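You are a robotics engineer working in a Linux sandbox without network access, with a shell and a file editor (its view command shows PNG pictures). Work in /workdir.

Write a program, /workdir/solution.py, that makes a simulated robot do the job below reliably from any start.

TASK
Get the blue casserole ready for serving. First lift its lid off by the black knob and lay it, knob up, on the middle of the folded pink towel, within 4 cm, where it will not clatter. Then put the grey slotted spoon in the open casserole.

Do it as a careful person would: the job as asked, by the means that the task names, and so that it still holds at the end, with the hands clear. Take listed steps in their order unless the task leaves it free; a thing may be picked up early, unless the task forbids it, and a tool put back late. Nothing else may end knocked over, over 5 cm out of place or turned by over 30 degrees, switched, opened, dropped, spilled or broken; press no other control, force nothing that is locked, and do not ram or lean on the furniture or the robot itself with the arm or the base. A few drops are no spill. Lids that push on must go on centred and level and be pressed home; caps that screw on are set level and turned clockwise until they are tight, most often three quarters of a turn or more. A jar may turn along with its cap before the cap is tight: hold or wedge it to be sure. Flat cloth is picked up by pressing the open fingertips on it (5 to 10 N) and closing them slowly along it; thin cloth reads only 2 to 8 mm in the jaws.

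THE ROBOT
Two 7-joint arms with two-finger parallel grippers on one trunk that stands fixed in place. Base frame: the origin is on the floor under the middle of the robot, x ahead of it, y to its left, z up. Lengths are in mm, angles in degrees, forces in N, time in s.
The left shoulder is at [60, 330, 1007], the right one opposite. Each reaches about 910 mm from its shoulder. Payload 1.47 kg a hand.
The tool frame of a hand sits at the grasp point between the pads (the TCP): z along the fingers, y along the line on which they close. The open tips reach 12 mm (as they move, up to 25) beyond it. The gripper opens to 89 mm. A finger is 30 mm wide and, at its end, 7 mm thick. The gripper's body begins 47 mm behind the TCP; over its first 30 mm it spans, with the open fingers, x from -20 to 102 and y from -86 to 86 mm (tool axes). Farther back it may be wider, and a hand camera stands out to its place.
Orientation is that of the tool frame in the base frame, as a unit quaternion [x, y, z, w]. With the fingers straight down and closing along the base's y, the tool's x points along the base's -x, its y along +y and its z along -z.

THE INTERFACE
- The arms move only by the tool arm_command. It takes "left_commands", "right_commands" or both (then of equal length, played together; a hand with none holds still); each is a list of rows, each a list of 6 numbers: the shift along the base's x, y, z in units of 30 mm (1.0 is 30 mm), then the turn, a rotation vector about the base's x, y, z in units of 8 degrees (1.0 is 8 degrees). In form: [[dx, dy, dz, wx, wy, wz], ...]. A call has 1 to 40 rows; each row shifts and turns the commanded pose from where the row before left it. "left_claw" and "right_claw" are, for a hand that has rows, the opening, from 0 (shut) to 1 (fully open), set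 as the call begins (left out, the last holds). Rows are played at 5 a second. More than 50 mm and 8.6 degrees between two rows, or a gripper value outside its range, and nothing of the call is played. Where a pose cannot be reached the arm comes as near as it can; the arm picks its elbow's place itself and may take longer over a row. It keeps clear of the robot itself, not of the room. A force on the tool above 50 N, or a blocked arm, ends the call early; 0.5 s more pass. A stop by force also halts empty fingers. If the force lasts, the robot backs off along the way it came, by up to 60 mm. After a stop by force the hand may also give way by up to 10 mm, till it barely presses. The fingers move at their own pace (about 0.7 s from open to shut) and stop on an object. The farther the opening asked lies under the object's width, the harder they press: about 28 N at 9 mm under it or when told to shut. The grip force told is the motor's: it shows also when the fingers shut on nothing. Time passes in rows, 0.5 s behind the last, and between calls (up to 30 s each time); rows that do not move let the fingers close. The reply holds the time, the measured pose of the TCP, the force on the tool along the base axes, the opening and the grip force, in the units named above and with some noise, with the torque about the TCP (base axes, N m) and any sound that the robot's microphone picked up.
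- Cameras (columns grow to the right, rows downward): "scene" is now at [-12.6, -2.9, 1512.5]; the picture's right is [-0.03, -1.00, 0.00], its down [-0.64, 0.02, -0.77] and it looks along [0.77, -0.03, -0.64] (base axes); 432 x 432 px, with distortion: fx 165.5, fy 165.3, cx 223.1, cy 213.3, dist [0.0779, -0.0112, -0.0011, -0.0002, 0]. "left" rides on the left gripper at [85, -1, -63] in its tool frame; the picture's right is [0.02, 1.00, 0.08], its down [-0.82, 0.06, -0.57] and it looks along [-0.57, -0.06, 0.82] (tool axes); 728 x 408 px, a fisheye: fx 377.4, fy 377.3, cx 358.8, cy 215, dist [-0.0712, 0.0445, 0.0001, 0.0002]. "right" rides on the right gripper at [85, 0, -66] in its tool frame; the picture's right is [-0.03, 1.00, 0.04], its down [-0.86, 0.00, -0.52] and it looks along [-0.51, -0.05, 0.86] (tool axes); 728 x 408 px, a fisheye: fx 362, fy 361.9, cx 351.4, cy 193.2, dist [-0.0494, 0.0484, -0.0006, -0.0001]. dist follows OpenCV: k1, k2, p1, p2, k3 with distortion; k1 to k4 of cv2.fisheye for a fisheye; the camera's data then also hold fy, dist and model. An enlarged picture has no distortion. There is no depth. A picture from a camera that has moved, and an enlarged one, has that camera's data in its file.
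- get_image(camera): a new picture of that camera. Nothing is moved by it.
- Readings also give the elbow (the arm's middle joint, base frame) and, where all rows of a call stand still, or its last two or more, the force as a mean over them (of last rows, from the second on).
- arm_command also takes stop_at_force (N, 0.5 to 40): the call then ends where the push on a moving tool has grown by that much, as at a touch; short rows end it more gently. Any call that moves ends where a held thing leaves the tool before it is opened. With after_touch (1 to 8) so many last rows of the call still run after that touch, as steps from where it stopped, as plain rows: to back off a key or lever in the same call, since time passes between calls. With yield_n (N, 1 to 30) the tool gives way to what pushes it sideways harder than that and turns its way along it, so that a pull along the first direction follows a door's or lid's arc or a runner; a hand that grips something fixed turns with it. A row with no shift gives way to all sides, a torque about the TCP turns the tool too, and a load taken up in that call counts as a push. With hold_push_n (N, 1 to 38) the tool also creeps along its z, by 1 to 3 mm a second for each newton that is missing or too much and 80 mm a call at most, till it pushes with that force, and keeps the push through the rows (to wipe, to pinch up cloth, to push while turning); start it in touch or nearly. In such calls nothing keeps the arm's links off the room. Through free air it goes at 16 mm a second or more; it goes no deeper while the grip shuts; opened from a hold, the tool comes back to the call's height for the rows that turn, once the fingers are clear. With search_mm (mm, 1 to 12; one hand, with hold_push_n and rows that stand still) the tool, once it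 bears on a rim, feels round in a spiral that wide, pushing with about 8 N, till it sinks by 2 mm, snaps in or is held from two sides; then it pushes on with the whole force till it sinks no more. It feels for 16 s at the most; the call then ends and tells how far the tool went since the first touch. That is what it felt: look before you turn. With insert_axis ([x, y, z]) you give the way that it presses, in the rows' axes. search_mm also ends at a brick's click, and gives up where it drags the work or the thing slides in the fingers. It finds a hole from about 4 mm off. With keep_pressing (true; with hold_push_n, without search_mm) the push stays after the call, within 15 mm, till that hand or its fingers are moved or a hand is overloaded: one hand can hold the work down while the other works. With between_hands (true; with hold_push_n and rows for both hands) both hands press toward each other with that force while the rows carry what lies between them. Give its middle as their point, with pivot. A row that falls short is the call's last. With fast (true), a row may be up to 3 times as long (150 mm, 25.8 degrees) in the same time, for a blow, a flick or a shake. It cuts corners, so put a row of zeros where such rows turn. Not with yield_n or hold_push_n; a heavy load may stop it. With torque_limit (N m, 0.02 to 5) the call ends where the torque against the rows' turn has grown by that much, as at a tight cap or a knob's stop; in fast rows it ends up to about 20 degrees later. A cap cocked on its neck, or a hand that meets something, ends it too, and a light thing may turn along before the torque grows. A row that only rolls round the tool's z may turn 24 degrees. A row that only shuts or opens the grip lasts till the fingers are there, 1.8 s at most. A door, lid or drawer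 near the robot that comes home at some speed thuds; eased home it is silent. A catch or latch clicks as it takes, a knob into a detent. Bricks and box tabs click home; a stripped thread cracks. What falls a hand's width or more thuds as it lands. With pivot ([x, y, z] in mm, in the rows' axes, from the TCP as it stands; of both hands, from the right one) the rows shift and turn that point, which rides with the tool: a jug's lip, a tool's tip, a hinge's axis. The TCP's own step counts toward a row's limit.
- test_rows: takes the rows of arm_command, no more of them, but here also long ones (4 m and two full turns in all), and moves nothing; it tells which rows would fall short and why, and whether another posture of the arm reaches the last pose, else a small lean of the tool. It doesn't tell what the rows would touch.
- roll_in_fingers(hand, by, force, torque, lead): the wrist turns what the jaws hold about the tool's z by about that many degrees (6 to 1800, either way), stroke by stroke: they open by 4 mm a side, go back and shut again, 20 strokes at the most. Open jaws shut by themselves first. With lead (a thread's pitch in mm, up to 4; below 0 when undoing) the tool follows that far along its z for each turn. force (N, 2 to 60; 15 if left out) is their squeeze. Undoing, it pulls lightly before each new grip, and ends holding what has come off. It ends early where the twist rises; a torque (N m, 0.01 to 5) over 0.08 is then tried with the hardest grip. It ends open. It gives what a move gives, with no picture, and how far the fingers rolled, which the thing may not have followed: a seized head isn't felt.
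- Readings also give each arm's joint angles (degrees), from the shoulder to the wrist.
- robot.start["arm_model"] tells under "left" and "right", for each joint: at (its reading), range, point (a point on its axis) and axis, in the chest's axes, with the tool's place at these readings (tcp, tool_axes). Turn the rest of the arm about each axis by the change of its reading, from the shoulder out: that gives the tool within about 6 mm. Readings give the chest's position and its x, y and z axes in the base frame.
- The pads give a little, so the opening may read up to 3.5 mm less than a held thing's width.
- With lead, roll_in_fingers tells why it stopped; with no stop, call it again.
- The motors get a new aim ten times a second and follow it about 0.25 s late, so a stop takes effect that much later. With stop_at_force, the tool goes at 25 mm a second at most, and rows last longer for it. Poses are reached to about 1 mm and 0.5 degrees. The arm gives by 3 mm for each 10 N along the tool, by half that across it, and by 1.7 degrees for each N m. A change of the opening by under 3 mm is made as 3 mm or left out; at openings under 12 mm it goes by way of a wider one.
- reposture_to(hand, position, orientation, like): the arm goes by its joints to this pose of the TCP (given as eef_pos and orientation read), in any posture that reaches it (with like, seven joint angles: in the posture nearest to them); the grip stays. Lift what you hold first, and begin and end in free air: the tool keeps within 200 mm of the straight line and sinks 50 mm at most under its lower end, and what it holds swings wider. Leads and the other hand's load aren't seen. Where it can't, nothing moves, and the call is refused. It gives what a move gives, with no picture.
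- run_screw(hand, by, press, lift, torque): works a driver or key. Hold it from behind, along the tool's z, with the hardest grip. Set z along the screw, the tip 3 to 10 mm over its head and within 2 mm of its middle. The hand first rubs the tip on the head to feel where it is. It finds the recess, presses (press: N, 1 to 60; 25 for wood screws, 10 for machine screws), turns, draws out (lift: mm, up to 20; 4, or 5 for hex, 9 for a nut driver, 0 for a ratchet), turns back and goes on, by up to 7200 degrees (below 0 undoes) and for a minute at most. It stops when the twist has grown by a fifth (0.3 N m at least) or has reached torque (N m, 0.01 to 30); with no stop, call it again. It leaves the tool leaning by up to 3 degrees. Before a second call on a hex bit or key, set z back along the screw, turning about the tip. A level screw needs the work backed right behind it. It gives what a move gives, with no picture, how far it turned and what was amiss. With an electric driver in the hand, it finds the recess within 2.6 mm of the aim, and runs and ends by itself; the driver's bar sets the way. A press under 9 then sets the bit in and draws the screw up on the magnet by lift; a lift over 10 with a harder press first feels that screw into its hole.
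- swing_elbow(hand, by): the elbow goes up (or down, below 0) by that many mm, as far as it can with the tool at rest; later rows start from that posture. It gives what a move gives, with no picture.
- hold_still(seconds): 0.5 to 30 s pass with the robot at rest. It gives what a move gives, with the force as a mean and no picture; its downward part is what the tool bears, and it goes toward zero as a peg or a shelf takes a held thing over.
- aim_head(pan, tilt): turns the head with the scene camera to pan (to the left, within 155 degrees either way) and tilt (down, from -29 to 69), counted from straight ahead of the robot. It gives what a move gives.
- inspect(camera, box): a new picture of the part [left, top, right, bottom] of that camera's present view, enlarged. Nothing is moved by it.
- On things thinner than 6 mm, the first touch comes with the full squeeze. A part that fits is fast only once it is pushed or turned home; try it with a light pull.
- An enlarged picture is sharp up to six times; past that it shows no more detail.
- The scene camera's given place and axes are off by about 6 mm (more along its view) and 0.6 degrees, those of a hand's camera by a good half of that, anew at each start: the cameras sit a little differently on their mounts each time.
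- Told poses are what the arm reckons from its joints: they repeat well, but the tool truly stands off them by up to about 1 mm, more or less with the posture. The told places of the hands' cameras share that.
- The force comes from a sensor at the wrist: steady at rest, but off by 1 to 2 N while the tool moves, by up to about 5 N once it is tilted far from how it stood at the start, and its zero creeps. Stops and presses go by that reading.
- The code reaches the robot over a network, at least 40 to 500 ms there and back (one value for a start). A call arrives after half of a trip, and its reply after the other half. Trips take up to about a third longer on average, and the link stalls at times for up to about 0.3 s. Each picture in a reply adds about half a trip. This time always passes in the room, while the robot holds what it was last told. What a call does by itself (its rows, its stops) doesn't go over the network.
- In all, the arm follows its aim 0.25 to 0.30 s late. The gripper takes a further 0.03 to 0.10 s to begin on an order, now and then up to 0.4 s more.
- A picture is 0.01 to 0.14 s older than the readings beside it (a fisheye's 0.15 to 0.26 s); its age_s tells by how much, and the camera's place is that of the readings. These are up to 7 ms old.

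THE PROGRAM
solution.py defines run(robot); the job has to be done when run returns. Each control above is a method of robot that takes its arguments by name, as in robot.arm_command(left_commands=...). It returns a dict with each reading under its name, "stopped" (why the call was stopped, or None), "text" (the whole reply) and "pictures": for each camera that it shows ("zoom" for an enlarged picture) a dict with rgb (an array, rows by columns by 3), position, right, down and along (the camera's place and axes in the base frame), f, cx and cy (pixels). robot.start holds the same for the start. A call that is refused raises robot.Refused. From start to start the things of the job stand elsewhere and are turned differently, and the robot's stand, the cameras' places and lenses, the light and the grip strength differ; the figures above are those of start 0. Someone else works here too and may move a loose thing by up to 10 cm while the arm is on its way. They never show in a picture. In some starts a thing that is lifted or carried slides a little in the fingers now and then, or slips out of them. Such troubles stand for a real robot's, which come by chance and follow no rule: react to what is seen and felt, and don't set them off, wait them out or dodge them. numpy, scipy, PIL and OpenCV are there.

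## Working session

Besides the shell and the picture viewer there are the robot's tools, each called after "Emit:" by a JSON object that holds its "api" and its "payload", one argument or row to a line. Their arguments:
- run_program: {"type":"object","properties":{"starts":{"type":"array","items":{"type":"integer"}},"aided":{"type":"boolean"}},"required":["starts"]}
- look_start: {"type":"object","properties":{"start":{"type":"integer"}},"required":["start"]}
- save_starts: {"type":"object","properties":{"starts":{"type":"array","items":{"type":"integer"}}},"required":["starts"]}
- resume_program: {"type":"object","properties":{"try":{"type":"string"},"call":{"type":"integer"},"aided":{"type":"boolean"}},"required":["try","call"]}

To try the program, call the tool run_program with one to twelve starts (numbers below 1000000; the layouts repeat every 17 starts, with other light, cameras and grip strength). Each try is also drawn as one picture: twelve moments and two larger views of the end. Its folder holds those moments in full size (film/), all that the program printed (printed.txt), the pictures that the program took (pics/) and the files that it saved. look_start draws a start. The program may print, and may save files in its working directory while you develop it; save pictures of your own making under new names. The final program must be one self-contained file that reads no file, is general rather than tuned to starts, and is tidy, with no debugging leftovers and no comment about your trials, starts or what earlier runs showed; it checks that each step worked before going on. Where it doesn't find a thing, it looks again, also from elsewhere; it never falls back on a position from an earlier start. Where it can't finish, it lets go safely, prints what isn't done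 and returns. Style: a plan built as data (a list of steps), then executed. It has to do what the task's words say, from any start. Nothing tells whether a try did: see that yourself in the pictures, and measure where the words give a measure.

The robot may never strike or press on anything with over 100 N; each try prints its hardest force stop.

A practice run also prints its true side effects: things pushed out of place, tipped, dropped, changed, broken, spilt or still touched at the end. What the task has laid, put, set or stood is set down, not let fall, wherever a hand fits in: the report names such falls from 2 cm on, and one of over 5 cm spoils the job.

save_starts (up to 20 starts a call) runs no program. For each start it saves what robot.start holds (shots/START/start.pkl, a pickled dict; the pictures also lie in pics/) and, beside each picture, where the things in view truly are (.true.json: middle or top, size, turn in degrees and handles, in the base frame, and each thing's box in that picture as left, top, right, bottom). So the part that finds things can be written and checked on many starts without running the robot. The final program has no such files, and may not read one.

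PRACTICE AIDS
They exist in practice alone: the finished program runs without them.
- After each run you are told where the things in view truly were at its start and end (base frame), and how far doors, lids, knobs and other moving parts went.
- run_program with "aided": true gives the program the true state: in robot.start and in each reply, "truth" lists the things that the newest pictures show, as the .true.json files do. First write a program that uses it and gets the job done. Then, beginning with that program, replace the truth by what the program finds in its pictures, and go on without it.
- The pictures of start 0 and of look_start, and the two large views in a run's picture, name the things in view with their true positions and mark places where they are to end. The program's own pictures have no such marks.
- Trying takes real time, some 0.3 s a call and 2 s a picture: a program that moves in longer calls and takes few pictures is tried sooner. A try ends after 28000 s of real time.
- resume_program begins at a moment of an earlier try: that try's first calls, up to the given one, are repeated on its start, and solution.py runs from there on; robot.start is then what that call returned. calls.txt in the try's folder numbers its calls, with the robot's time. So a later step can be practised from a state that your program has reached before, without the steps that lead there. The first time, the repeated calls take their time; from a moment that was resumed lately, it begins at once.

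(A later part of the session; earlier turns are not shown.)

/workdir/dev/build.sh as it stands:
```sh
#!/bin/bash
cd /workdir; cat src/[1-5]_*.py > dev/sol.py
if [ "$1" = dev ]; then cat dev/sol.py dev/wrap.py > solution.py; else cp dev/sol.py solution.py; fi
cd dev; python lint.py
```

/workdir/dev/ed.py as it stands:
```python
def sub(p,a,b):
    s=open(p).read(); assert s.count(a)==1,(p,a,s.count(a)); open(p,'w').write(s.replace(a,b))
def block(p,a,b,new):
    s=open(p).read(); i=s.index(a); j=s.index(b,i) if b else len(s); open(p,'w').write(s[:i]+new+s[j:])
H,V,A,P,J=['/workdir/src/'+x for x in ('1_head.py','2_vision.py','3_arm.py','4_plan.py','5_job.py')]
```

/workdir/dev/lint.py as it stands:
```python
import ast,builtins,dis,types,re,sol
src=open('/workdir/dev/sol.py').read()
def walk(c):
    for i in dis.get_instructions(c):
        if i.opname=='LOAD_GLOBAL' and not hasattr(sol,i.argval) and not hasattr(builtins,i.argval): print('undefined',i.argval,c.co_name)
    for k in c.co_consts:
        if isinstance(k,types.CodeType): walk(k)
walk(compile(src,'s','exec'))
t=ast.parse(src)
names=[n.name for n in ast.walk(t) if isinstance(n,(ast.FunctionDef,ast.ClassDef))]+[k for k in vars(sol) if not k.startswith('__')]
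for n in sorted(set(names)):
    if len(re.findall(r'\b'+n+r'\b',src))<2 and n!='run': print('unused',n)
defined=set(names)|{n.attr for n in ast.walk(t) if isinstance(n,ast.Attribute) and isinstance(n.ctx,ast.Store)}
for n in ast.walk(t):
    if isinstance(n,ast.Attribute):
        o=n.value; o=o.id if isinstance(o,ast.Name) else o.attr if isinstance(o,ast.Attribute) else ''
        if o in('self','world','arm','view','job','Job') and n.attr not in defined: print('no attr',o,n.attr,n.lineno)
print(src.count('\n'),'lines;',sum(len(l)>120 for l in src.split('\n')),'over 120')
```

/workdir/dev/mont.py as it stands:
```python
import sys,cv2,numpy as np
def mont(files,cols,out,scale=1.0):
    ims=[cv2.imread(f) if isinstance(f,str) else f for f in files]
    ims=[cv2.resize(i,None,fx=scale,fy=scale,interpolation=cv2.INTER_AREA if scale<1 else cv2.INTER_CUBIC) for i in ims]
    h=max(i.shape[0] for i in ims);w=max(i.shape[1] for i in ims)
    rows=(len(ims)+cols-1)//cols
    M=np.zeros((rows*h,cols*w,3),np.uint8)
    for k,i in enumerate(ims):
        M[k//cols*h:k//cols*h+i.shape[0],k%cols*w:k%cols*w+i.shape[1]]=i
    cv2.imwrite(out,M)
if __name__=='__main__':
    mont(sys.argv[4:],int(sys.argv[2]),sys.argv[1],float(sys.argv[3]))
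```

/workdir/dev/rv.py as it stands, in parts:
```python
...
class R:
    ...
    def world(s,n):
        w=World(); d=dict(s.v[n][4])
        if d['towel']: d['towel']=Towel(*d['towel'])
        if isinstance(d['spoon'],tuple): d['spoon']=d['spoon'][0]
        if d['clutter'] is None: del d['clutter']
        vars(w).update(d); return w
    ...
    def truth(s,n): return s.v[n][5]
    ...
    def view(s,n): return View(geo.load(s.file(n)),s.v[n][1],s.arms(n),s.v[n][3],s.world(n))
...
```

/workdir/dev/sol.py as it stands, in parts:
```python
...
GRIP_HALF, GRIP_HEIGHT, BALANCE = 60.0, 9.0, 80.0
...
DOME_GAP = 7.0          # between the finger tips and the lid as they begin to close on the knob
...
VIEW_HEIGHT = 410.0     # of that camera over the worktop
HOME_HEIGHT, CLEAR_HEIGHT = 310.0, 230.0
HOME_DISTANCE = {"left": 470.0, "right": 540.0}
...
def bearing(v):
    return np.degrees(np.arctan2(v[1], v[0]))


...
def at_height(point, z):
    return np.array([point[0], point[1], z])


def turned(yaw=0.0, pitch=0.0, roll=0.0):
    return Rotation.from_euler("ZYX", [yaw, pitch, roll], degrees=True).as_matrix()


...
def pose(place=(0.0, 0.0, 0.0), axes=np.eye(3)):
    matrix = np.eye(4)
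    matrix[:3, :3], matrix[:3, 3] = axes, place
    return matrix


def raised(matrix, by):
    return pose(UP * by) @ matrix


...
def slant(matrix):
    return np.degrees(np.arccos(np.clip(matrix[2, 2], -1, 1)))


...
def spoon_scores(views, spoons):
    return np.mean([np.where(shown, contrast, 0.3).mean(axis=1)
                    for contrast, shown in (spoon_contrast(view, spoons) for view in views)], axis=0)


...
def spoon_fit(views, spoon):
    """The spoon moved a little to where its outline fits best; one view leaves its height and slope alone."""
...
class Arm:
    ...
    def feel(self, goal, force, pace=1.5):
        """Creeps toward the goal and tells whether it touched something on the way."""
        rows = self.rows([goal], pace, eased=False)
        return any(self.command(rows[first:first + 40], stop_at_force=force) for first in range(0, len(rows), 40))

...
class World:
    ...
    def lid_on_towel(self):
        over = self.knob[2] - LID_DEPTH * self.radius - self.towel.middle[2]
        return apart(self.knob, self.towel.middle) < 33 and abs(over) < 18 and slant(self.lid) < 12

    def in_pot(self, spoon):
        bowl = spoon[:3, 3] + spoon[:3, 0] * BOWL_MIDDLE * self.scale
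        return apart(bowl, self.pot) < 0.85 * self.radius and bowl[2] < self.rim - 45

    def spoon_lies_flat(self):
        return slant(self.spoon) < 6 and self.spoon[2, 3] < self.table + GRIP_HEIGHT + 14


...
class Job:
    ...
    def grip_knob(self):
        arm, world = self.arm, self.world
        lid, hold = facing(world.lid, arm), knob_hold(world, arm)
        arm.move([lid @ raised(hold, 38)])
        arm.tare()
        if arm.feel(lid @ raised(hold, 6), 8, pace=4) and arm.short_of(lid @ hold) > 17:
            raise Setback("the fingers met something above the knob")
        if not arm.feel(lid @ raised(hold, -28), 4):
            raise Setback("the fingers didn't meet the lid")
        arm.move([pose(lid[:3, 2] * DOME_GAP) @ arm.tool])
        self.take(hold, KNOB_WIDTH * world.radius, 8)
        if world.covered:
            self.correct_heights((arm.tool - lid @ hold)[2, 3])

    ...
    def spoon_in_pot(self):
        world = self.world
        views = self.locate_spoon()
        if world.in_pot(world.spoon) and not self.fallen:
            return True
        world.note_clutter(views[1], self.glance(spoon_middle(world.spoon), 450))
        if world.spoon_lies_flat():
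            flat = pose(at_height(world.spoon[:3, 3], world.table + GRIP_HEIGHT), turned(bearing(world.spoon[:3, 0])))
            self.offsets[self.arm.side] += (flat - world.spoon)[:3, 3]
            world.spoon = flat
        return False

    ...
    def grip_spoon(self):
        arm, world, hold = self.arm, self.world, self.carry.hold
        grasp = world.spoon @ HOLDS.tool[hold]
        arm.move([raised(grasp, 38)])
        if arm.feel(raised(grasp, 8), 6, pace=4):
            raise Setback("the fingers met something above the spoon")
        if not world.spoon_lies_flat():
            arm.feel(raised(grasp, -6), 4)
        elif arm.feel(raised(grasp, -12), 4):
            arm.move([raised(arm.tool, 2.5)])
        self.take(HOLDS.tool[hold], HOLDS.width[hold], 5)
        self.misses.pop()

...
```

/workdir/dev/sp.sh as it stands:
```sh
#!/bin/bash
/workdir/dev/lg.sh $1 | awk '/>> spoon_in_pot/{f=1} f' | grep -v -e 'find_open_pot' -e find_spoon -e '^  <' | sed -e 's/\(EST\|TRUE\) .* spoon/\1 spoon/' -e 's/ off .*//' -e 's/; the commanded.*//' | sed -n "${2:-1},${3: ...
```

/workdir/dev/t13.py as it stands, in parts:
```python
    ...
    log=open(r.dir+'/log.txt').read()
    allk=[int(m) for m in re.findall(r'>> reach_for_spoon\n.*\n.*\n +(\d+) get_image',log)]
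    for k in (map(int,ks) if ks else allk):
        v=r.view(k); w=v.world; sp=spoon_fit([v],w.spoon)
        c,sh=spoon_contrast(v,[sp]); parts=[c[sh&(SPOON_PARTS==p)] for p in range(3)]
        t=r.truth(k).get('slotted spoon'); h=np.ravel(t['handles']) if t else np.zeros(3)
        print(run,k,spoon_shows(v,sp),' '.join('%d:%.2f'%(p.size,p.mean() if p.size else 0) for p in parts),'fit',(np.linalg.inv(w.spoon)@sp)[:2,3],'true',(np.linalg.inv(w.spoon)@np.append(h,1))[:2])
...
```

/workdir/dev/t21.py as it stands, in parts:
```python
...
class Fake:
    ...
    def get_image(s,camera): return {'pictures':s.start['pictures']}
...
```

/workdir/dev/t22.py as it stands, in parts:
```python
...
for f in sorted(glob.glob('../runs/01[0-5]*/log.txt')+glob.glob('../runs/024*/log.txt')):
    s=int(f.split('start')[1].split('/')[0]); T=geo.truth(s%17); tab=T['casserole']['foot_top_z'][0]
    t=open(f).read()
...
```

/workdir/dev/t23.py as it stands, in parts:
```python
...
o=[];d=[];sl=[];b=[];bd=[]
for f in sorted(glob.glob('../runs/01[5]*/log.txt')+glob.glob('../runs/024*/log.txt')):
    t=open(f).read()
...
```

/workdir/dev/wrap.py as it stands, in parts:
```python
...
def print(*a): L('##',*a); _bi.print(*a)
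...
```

Emit:
{"api": "run_program", "payload": {
  "starts": [2018,2019],
  "aided": true
}}

```text
start 2018: the program ran to its end; ended at 38 s after 37 calls; force stops 0; side effects: none; picture: runs/025_start2018/film.png
truly, at the start (base frame, mm): casserole lid middle [715.0, 75.0, 984.0], turned -2.0 degrees; folded hand towel middle [722.0, -239.0, 885.0], turned 18.0 degrees; slotted spoon middle [755.0, 248.0, 869.0], turned 5.0 degrees; casserole middle [715.0, 75.0, 910.0], turned -2.0 degrees
truly, at the end (base frame, mm): casserole lid middle [715.0, 75.0, 984.0], turned -2.0 degrees; folded hand towel middle [722.0, -239.0, 885.0], turned 18.0 degrees; slotted spoon middle [755.0, 248.0, 869.0], turned 5.0 degrees; casserole middle [715.0, 75.0, 910.0], turned -2.0 degrees; pad coffee maker lid latch middle [578.0, 576.0, 1106.0], slid to 0.0 (shut 0.0, open 20.0); pad coffee maker brew button middle [584.0, 572.0, 1076.0], slid to -0.0 (shut 0.0, open 3.0); pad coffee maker lid middle [647.0, 627.0, 1116.0], turned to -0.0 degrees (shut 0.0, open 100.0); water tank middle [677.0, 502.0, 962.0], turned -179.0 degrees; warming plate switch middle [604.0, 520.0, 888.0], slid to 0.0 (shut 0.0, open 20.0); coffee pad middle [545.0, 504.0, 862.0], turned -173.0 degrees; pad coffee maker middle [681.0, 581.0, 983.0], turned -89.0 degrees; coffee jug middle [621.0, 625.0, 940.0], turned -89.0 degrees; coffee pad middle [543.0, 591.0, 862.0], turned -179.0 degrees; donated book middle [869.0, 46.0, 1548.0], turned -89.0 degrees; donated book middle [863.0, 2.0, 1549.0], turned -89.0 degrees; donated book middle [870.0, 110.0, 1551.0], turned -89.0 degrees
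truly, parts that move: pad coffee maker lid latch slides from 0 (shut) to 20 (open) mm: 0 at the start, 0 to 0 on the way, 0 at the end; pad coffee maker brew button slides from 0 (shut) to 3 (open) mm: -0 at the start, -0 to -0 on the way, -0 at the end; pad coffee maker lid turns from 0 (shut) to 100 (open) degrees: -0 at the start, -0 to -0 on the way, -0 at the end; warming plate switch slides from 0 (shut) to 20 (open) mm: 0 at the start, 0 to 0 on the way, 0 at the end
[-0.1 -1.7 11.3] [-0.1 -2.   9.8] [([0.0, 0.0], [0.1, -0.1]), ([-0.0, 0.0], [-0.1, -0.0])]
[-0.8 -2.1 12.6] [-0.6 -2.2 10.9] [([0.2, 0.2], [-0.0, -0.2]), ([-0.0, 0.0], [-0.1, 0.0])]
[-0.8 -2.  11.1] [-0.5 -2.2 10.4] [([0.0, 0.0], [0.1, 0.0]), ([-0.1, -0.0], [-0.2, -0.2])]
[-0.7 -2.4 10.5] [-0.6 -2.3 10.6] [([-0.0, -0.0], [0.1, 0.1]), ([0.2, 0.2], [1.0, 0.9])]

start 2019: the program ran to its end; ended at 38 s after 37 calls; force stops 0; side effects: none; picture: runs/025_start2019/film.png
truly, at the start (base frame, mm): casserole lid middle [746.0, -1.0, 996.0], turned -159.0 degrees; folded hand towel middle [674.0, -298.0, 892.0], turned 179.0 degrees; slotted spoon middle [653.0, 323.0, 877.0], turned -20.0 degrees; casserole middle [746.0, -1.0, 919.0], turned -159.0 degrees; pad coffee maker lid latch middle [568.0, 536.0, 1113.0], slid to 0.0 (shut 0.0, open 20.0); pad coffee maker brew button middle [573.0, 532.0, 1083.0], slid to -0.0 (shut 0.0, open 3.0)
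truly, at the end (base frame, mm): casserole lid middle [746.0, -1.0, 996.0], turned -159.0 degrees; folded hand towel middle [674.0, -298.0, 892.0], turned 179.0 degrees; slotted spoon middle [653.0, 323.0, 877.0], turned -20.0 degrees; casserole middle [746.0, -1.0, 919.0], turned -159.0 degrees; pad coffee maker lid latch middle [568.0, 536.0, 1113.0], slid to 0.0 (shut 0.0, open 20.0); pad coffee maker brew button middle [573.0, 532.0, 1083.0], slid to -0.0 (shut 0.0, open 3.0); pad coffee maker lid middle [638.0, 585.0, 1123.0], turned to -0.0 degrees (shut 0.0, open 100.0); water tank middle [664.0, 459.0, 969.0], turned 179.0 degrees; warming plate switch middle [591.0, 479.0, 895.0], slid to 0.0 (shut 0.0, open 20.0); coffee pad middle [533.0, 454.0, 869.0], turned 133.0 degrees; pad coffee maker middle [670.0, 537.0, 990.0], turned -91.0 degrees; coffee jug middle [612.0, 584.0, 947.0], turned -91.0 degrees; coffee pad middle [533.0, 552.0, 869.0], turned 179.0 degrees; donated book middle [839.0, -4.0, 1555.0], turned -91.0 degrees; donated book middle [832.0, -47.0, 1556.0], turned -91.0 degrees; donated book middle [827.0, -97.0, 1553.0], turned -91.0 degrees
truly, parts that move: pad coffee maker lid latch slides from 0 (shut) to 20 (open) mm: 0 at the start, 0 to 0 on the way, 0 at the end; pad coffee maker brew button slides from 0 (shut) to 3 (open) mm: -0 at the start, -0 to -0 on the way, -0 at the end; pad coffee maker lid turns from 0 (shut) to 100 (open) degrees: -0 at the start, -0 to -0 on the way, -0 at the end; warming plate switch slides from 0 (shut) to 20 (open) mm: 0 at the start, 0 to 0 on the way, 0 at the end
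[ 2.4  4.  11. ] [2.4 3.7 9.5] [([0.1, -0.0], [-0.2, -0.2]), ([-0.1, 0.0], [-0.1, -0.1])]
[2.5 3.  6. ] [2.4 3.5 8.4] [([-0.2, -0.2], [0.1, -0.0]), ([-0.1, 0.0], [-0.1, 0.1])]
[2.2 3.5 9.3] [2.2 3.5 9.1] [([0.1, -0.1], [0.5, -0.1]), ([-0.0, -0.1], [-0.0, -0.1])]
[1.9 3.6 9.6] [2.1 3.8 9.4] [([0.0, -0.1], [0.1, 0.0]), ([-0.0, 0.0], [-0.2, -0.1])]
```

```bash
cd /workdir/dev && sed -n 1,25p rv.py | cut -c1-220; cat > t24.py <<'EOF'
from rv import *
import re
for f in sorted(glob.glob('../runs/01[25]*/log.txt')+glob.glob('../runs/024*/log.txt')):
    name=f.split('/')[2]; s=int(name.split('start')[1]); t=open(f).read()
    m=re.search(r'>> reach_for_spoon\n.*\n.*\n\s+(\d+) get_image.*\n\s+< reach',t)
    if not m or t.index('>> reach_for_spoon')!=m.start(): continue
    r=R(name); n=int(m[1]); w=r.world(n); sp=geo.truth(s%17)['slotted spoon']
    true=pose(at_height(sp['handles'][0],w.table+9),turned(sp['yaw'])); out=[]
    off=r.v[n][3]
    for k in (1,0):
        v=r.view(n); v.place=v.place-off*(1-k)
        fit=spoon_fit([v],w.spoon); e=(np.linalg.inv(true)@fit)[:2,3]
        out.append('%5.1f %5.1f sc %.2f'%(*e,spoon_scores([v],[fit])[0]))
    print(name[4:].ljust(10),r.v[n][1][0],'off %3.0f tab %2.0f |'%(off[2],w.table-sp['foot_top_z'][0]),' | '.join(out))
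EOF
python t24.py
```

```text
import sys,os,pickle,types,glob
sys.path.insert(0,'/workdir/dev')
import sol, geo, numpy as np, cv2
from sol import *
from mont import mont
np.set_printoptions(precision=1,suppress=True,linewidth=200)
class R:
    def __init__(s,run):
        s.dir=glob.glob(f'/workdir/runs/{run}')[0]
        s.start,vs=pickle.load(open(s.dir+'/views.pkl','rb')); s.v={v[0]:v for v in vs}
    def world(s,n):
        w=World(); d=dict(s.v[n][4])
        if d['towel']: d['towel']=Towel(*d['towel'])
        if isinstance(d['spoon'],tuple): d['spoon']=d['spoon'][0]
        if d['clutter'] is None: del d['clutter']
        vars(w).update(d); return w
    def arms(s,n): return [Arm(types.SimpleNamespace(start=s.start),h,s.v[n][2]) for h in('left','right')]
    def truth(s,n): return s.v[n][5]
    def file(s,n): return sorted(glob.glob(s.dir+'/pics/*.png'))[3:][list(s.v).index(n)]
    def view(s,n): return View(geo.load(s.file(n)),s.v[n][1],s.arms(n),s.v[n][3],s.world(n))
def img(v): return v.data['rgb'][:,:,::-1].copy()
def masks(v):
    im=img(v)
    for m,c in((v.blue,(255,255,0)),(v.pink,(0,255,0)),(v.clear,(0,0,255))):
        cv2.drawContours(im,cv2.findContours(m.astype(np.uint8),cv2.RETR_LIST,cv2.CHAIN_APPROX_NONE)[0],-1,c,1)
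start12    l off  -8 tab -1 |   0.2  -3.9 sc 0.48 |   3.2  -1.9 sc 0.48
start5     l off -13 tab  1 |  -0.5  -0.7 sc 0.47 |   5.0  -2.2 sc 0.44
start7     l off  -1 tab -2 |  -3.9   0.7 sc 0.55 |  -3.9  -1.8 sc 0.53
start8     l off  -2 tab -2 |  -1.5   1.8 sc 0.53 |  -0.4   0.4 sc 0.54
start170   l off -10 tab -1 |  -0.2   5.1 sc 0.59 |   4.3   3.6 sc 0.60
start171   l off  -1 tab -0 |  -0.4   0.2 sc 0.59 |  -0.9   0.2 sc 0.58
start173   l off  -5 tab  1 |   1.4   0.6 sc 0.66 |   1.4  -1.2 sc 0.66
start176   l off  -4 tab -1 |  -0.1  -0.9 sc 0.63 |   0.4  -0.9 sc 0.65
start179   l off  -3 tab  2 |  -1.1  -2.6 sc 0.58 |  -2.1  -2.6 sc 0.59
start181   l off  -2 tab  1 |   5.7   3.8 sc 0.60 |   4.7   2.8 sc 0.59
start183   l off   9 tab  3 |  13.8 -21.7 sc 0.57 |  17.9 -20.9 sc 0.59
start186   l off   1 tab -3 |  12.4   0.7 sc 0.72 |  14.4   2.0 sc 0.77
start2008  l off  -0 tab -1 |  -1.8   0.5 sc 0.49 |  -1.8   0.7 sc 0.49
start2012  l off  -1 tab  0 |   1.3   2.9 sc 0.58 |   1.4   4.7 sc 0.59
start2015  l off  -9 tab -3 |  -2.8  -4.3 sc 0.56 |  -0.8  -1.8 sc 0.57
start2017  l off   9 tab -0 |   2.8   1.5 sc 0.61 |   4.9  -0.7 sc 0.54
start2018  l off   0 tab -0 |  -3.4   1.5 sc 0.56 |  -3.4   1.5 sc 0.56
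start2019  l off  12 tab  1 |   4.4  -0.7 sc 0.63 |   3.4  -0.8 sc 0.64
start2020  l off  -5 tab -1 |  12.5  -3.4 sc 0.53 |   8.0  -3.6 sc 0.53
start2021  l off  -4 tab -2 |   1.5  -0.8 sc 0.59 |   0.5  -1.0 sc 0.60
```

```bash
cd /workdir && cat > /tmp/e4.py <<'EOF'
import sys; sys.path.insert(0,'/workdir/dev')
from ed import *
sub(P,"slant(self.spoon) < 6 and self.spoon[2, 3] < self.table + GRIP_HEIGHT + 14","slant(self.spoon) < 7 and self.spoon[2, 3] < self.table + GRIP_HEIGHT + HEIGHT_DOUBT")
sub(P,"abs(over) < 18","abs(over) < HEIGHT_DOUBT")
sub(P,"bowl[2] < self.rim - 45","bowl[2] < self.rim - 40")
sub(H,'''HOME_HEIGHT, CLEAR''','''HEIGHT_DOUBT = 30.0     # a height measured from there may be off by this much
HOME_HEIGHT, CLEAR''')
sub(J,"raised(hold, -28), 4)","raised(hold, -DOME_GAP - HEIGHT_DOUBT), 4)")
sub(J,'''            flat = pose(at_height(world.spoon[:3, 3], world.table + GRIP_HEIGHT), turned(bearing(world.spoon[:3, 0])))
            self.offsets[self.arm.side] += (flat - world.spoon)[:3, 3]
            world.spoon = flat
''','''            grip = at_height(world.spoon[:3, 3], world.table + GRIP_HEIGHT)
            world.spoon = pose(grip, turned(bearing(world.spoon[:3, 0])))
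''')
sub(J,"arm.feel(raised(grasp, -6), 4)","arm.feel(raised(grasp, -6 * min(len(self.misses), 3)), 4)")
EOF
python /tmp/e4.py; dev/build.sh dev; for s in 2013 2014 2016 2022; do echo == $s; dev/sp.sh 024_start$s | grep -e EST -e '##' -e plan_carry | cut -c1-120 | head -6; done
```

```text
1613 lines; 0 over 120
== 2013
      EST spoon (735,222,878) (154,0,0)
      . plan_carry carry left cost 7 room 19 hold (84,0,20) (-15,-0) rest False end (801,-145,992) yaw 130 
## Setback while trying to put the spoon in the casserole: the spoon isn't under the hand
      EST spoon (705,157,878) (139,0,0)
      . plan_carry carry left cost 4 room 24 hold (41,0,21) (-30,-0) rest False end (801,-145,992) yaw 130 
      EST spoon (707,156,878) (140,0,0)
== 2014
      EST spoon (803,350,870) (-172,0,0)
      . plan_carry carry left cost 13 room 22 hold (114,4,22) (-15,-12) rest False end (858,-104,994) yaw 130 
## Setback while trying to put the spoon in the casserole: the spoon isn't under the hand
      EST spoon (775,235,870) (169,0,0)
      . plan_carry carry left cost 8 room 17 hold (86,0,21) (-30,-0) rest False end (858,-104,994) yaw 130 
      EST spoon (773,233,870) (168,0,0)
== 2016
      EST spoon (773,276,871) (-163,0,0)
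      . plan_carry carry left cost 1 room 29 hold (39,0,20) (-15,-0) rest False end (751,33,994) yaw 180 
## Setback while trying to put the spoon in the casserole: the spoon isn't under the hand
      EST spoon (752,329,871) (-158,0,0)
      . plan_carry carry left cost 1 room 29 hold (39,0,20) (-15,-0) rest False end (751,33,994) yaw 180 
      EST spoon (753,330,871) (-158,0,0)
== 2022
      EST spoon (485,794,875) (-129,0,0)
      . plan_carry carry left cost 2 room 20 hold (40,0,17) (0,-0) rest False end (691,610,998) yaw -170 
## Setback while trying to put the spoon in the casserole: the spoon isn't under the hand
      EST spoon (412,809,875) (-130,0,0)
      . plan_carry carry left cost 1 room 29 hold (39,0,20) (-15,-0) rest False end (691,610,998) yaw -170 
      EST spoon (414,810,875) (-129,0,0)
```

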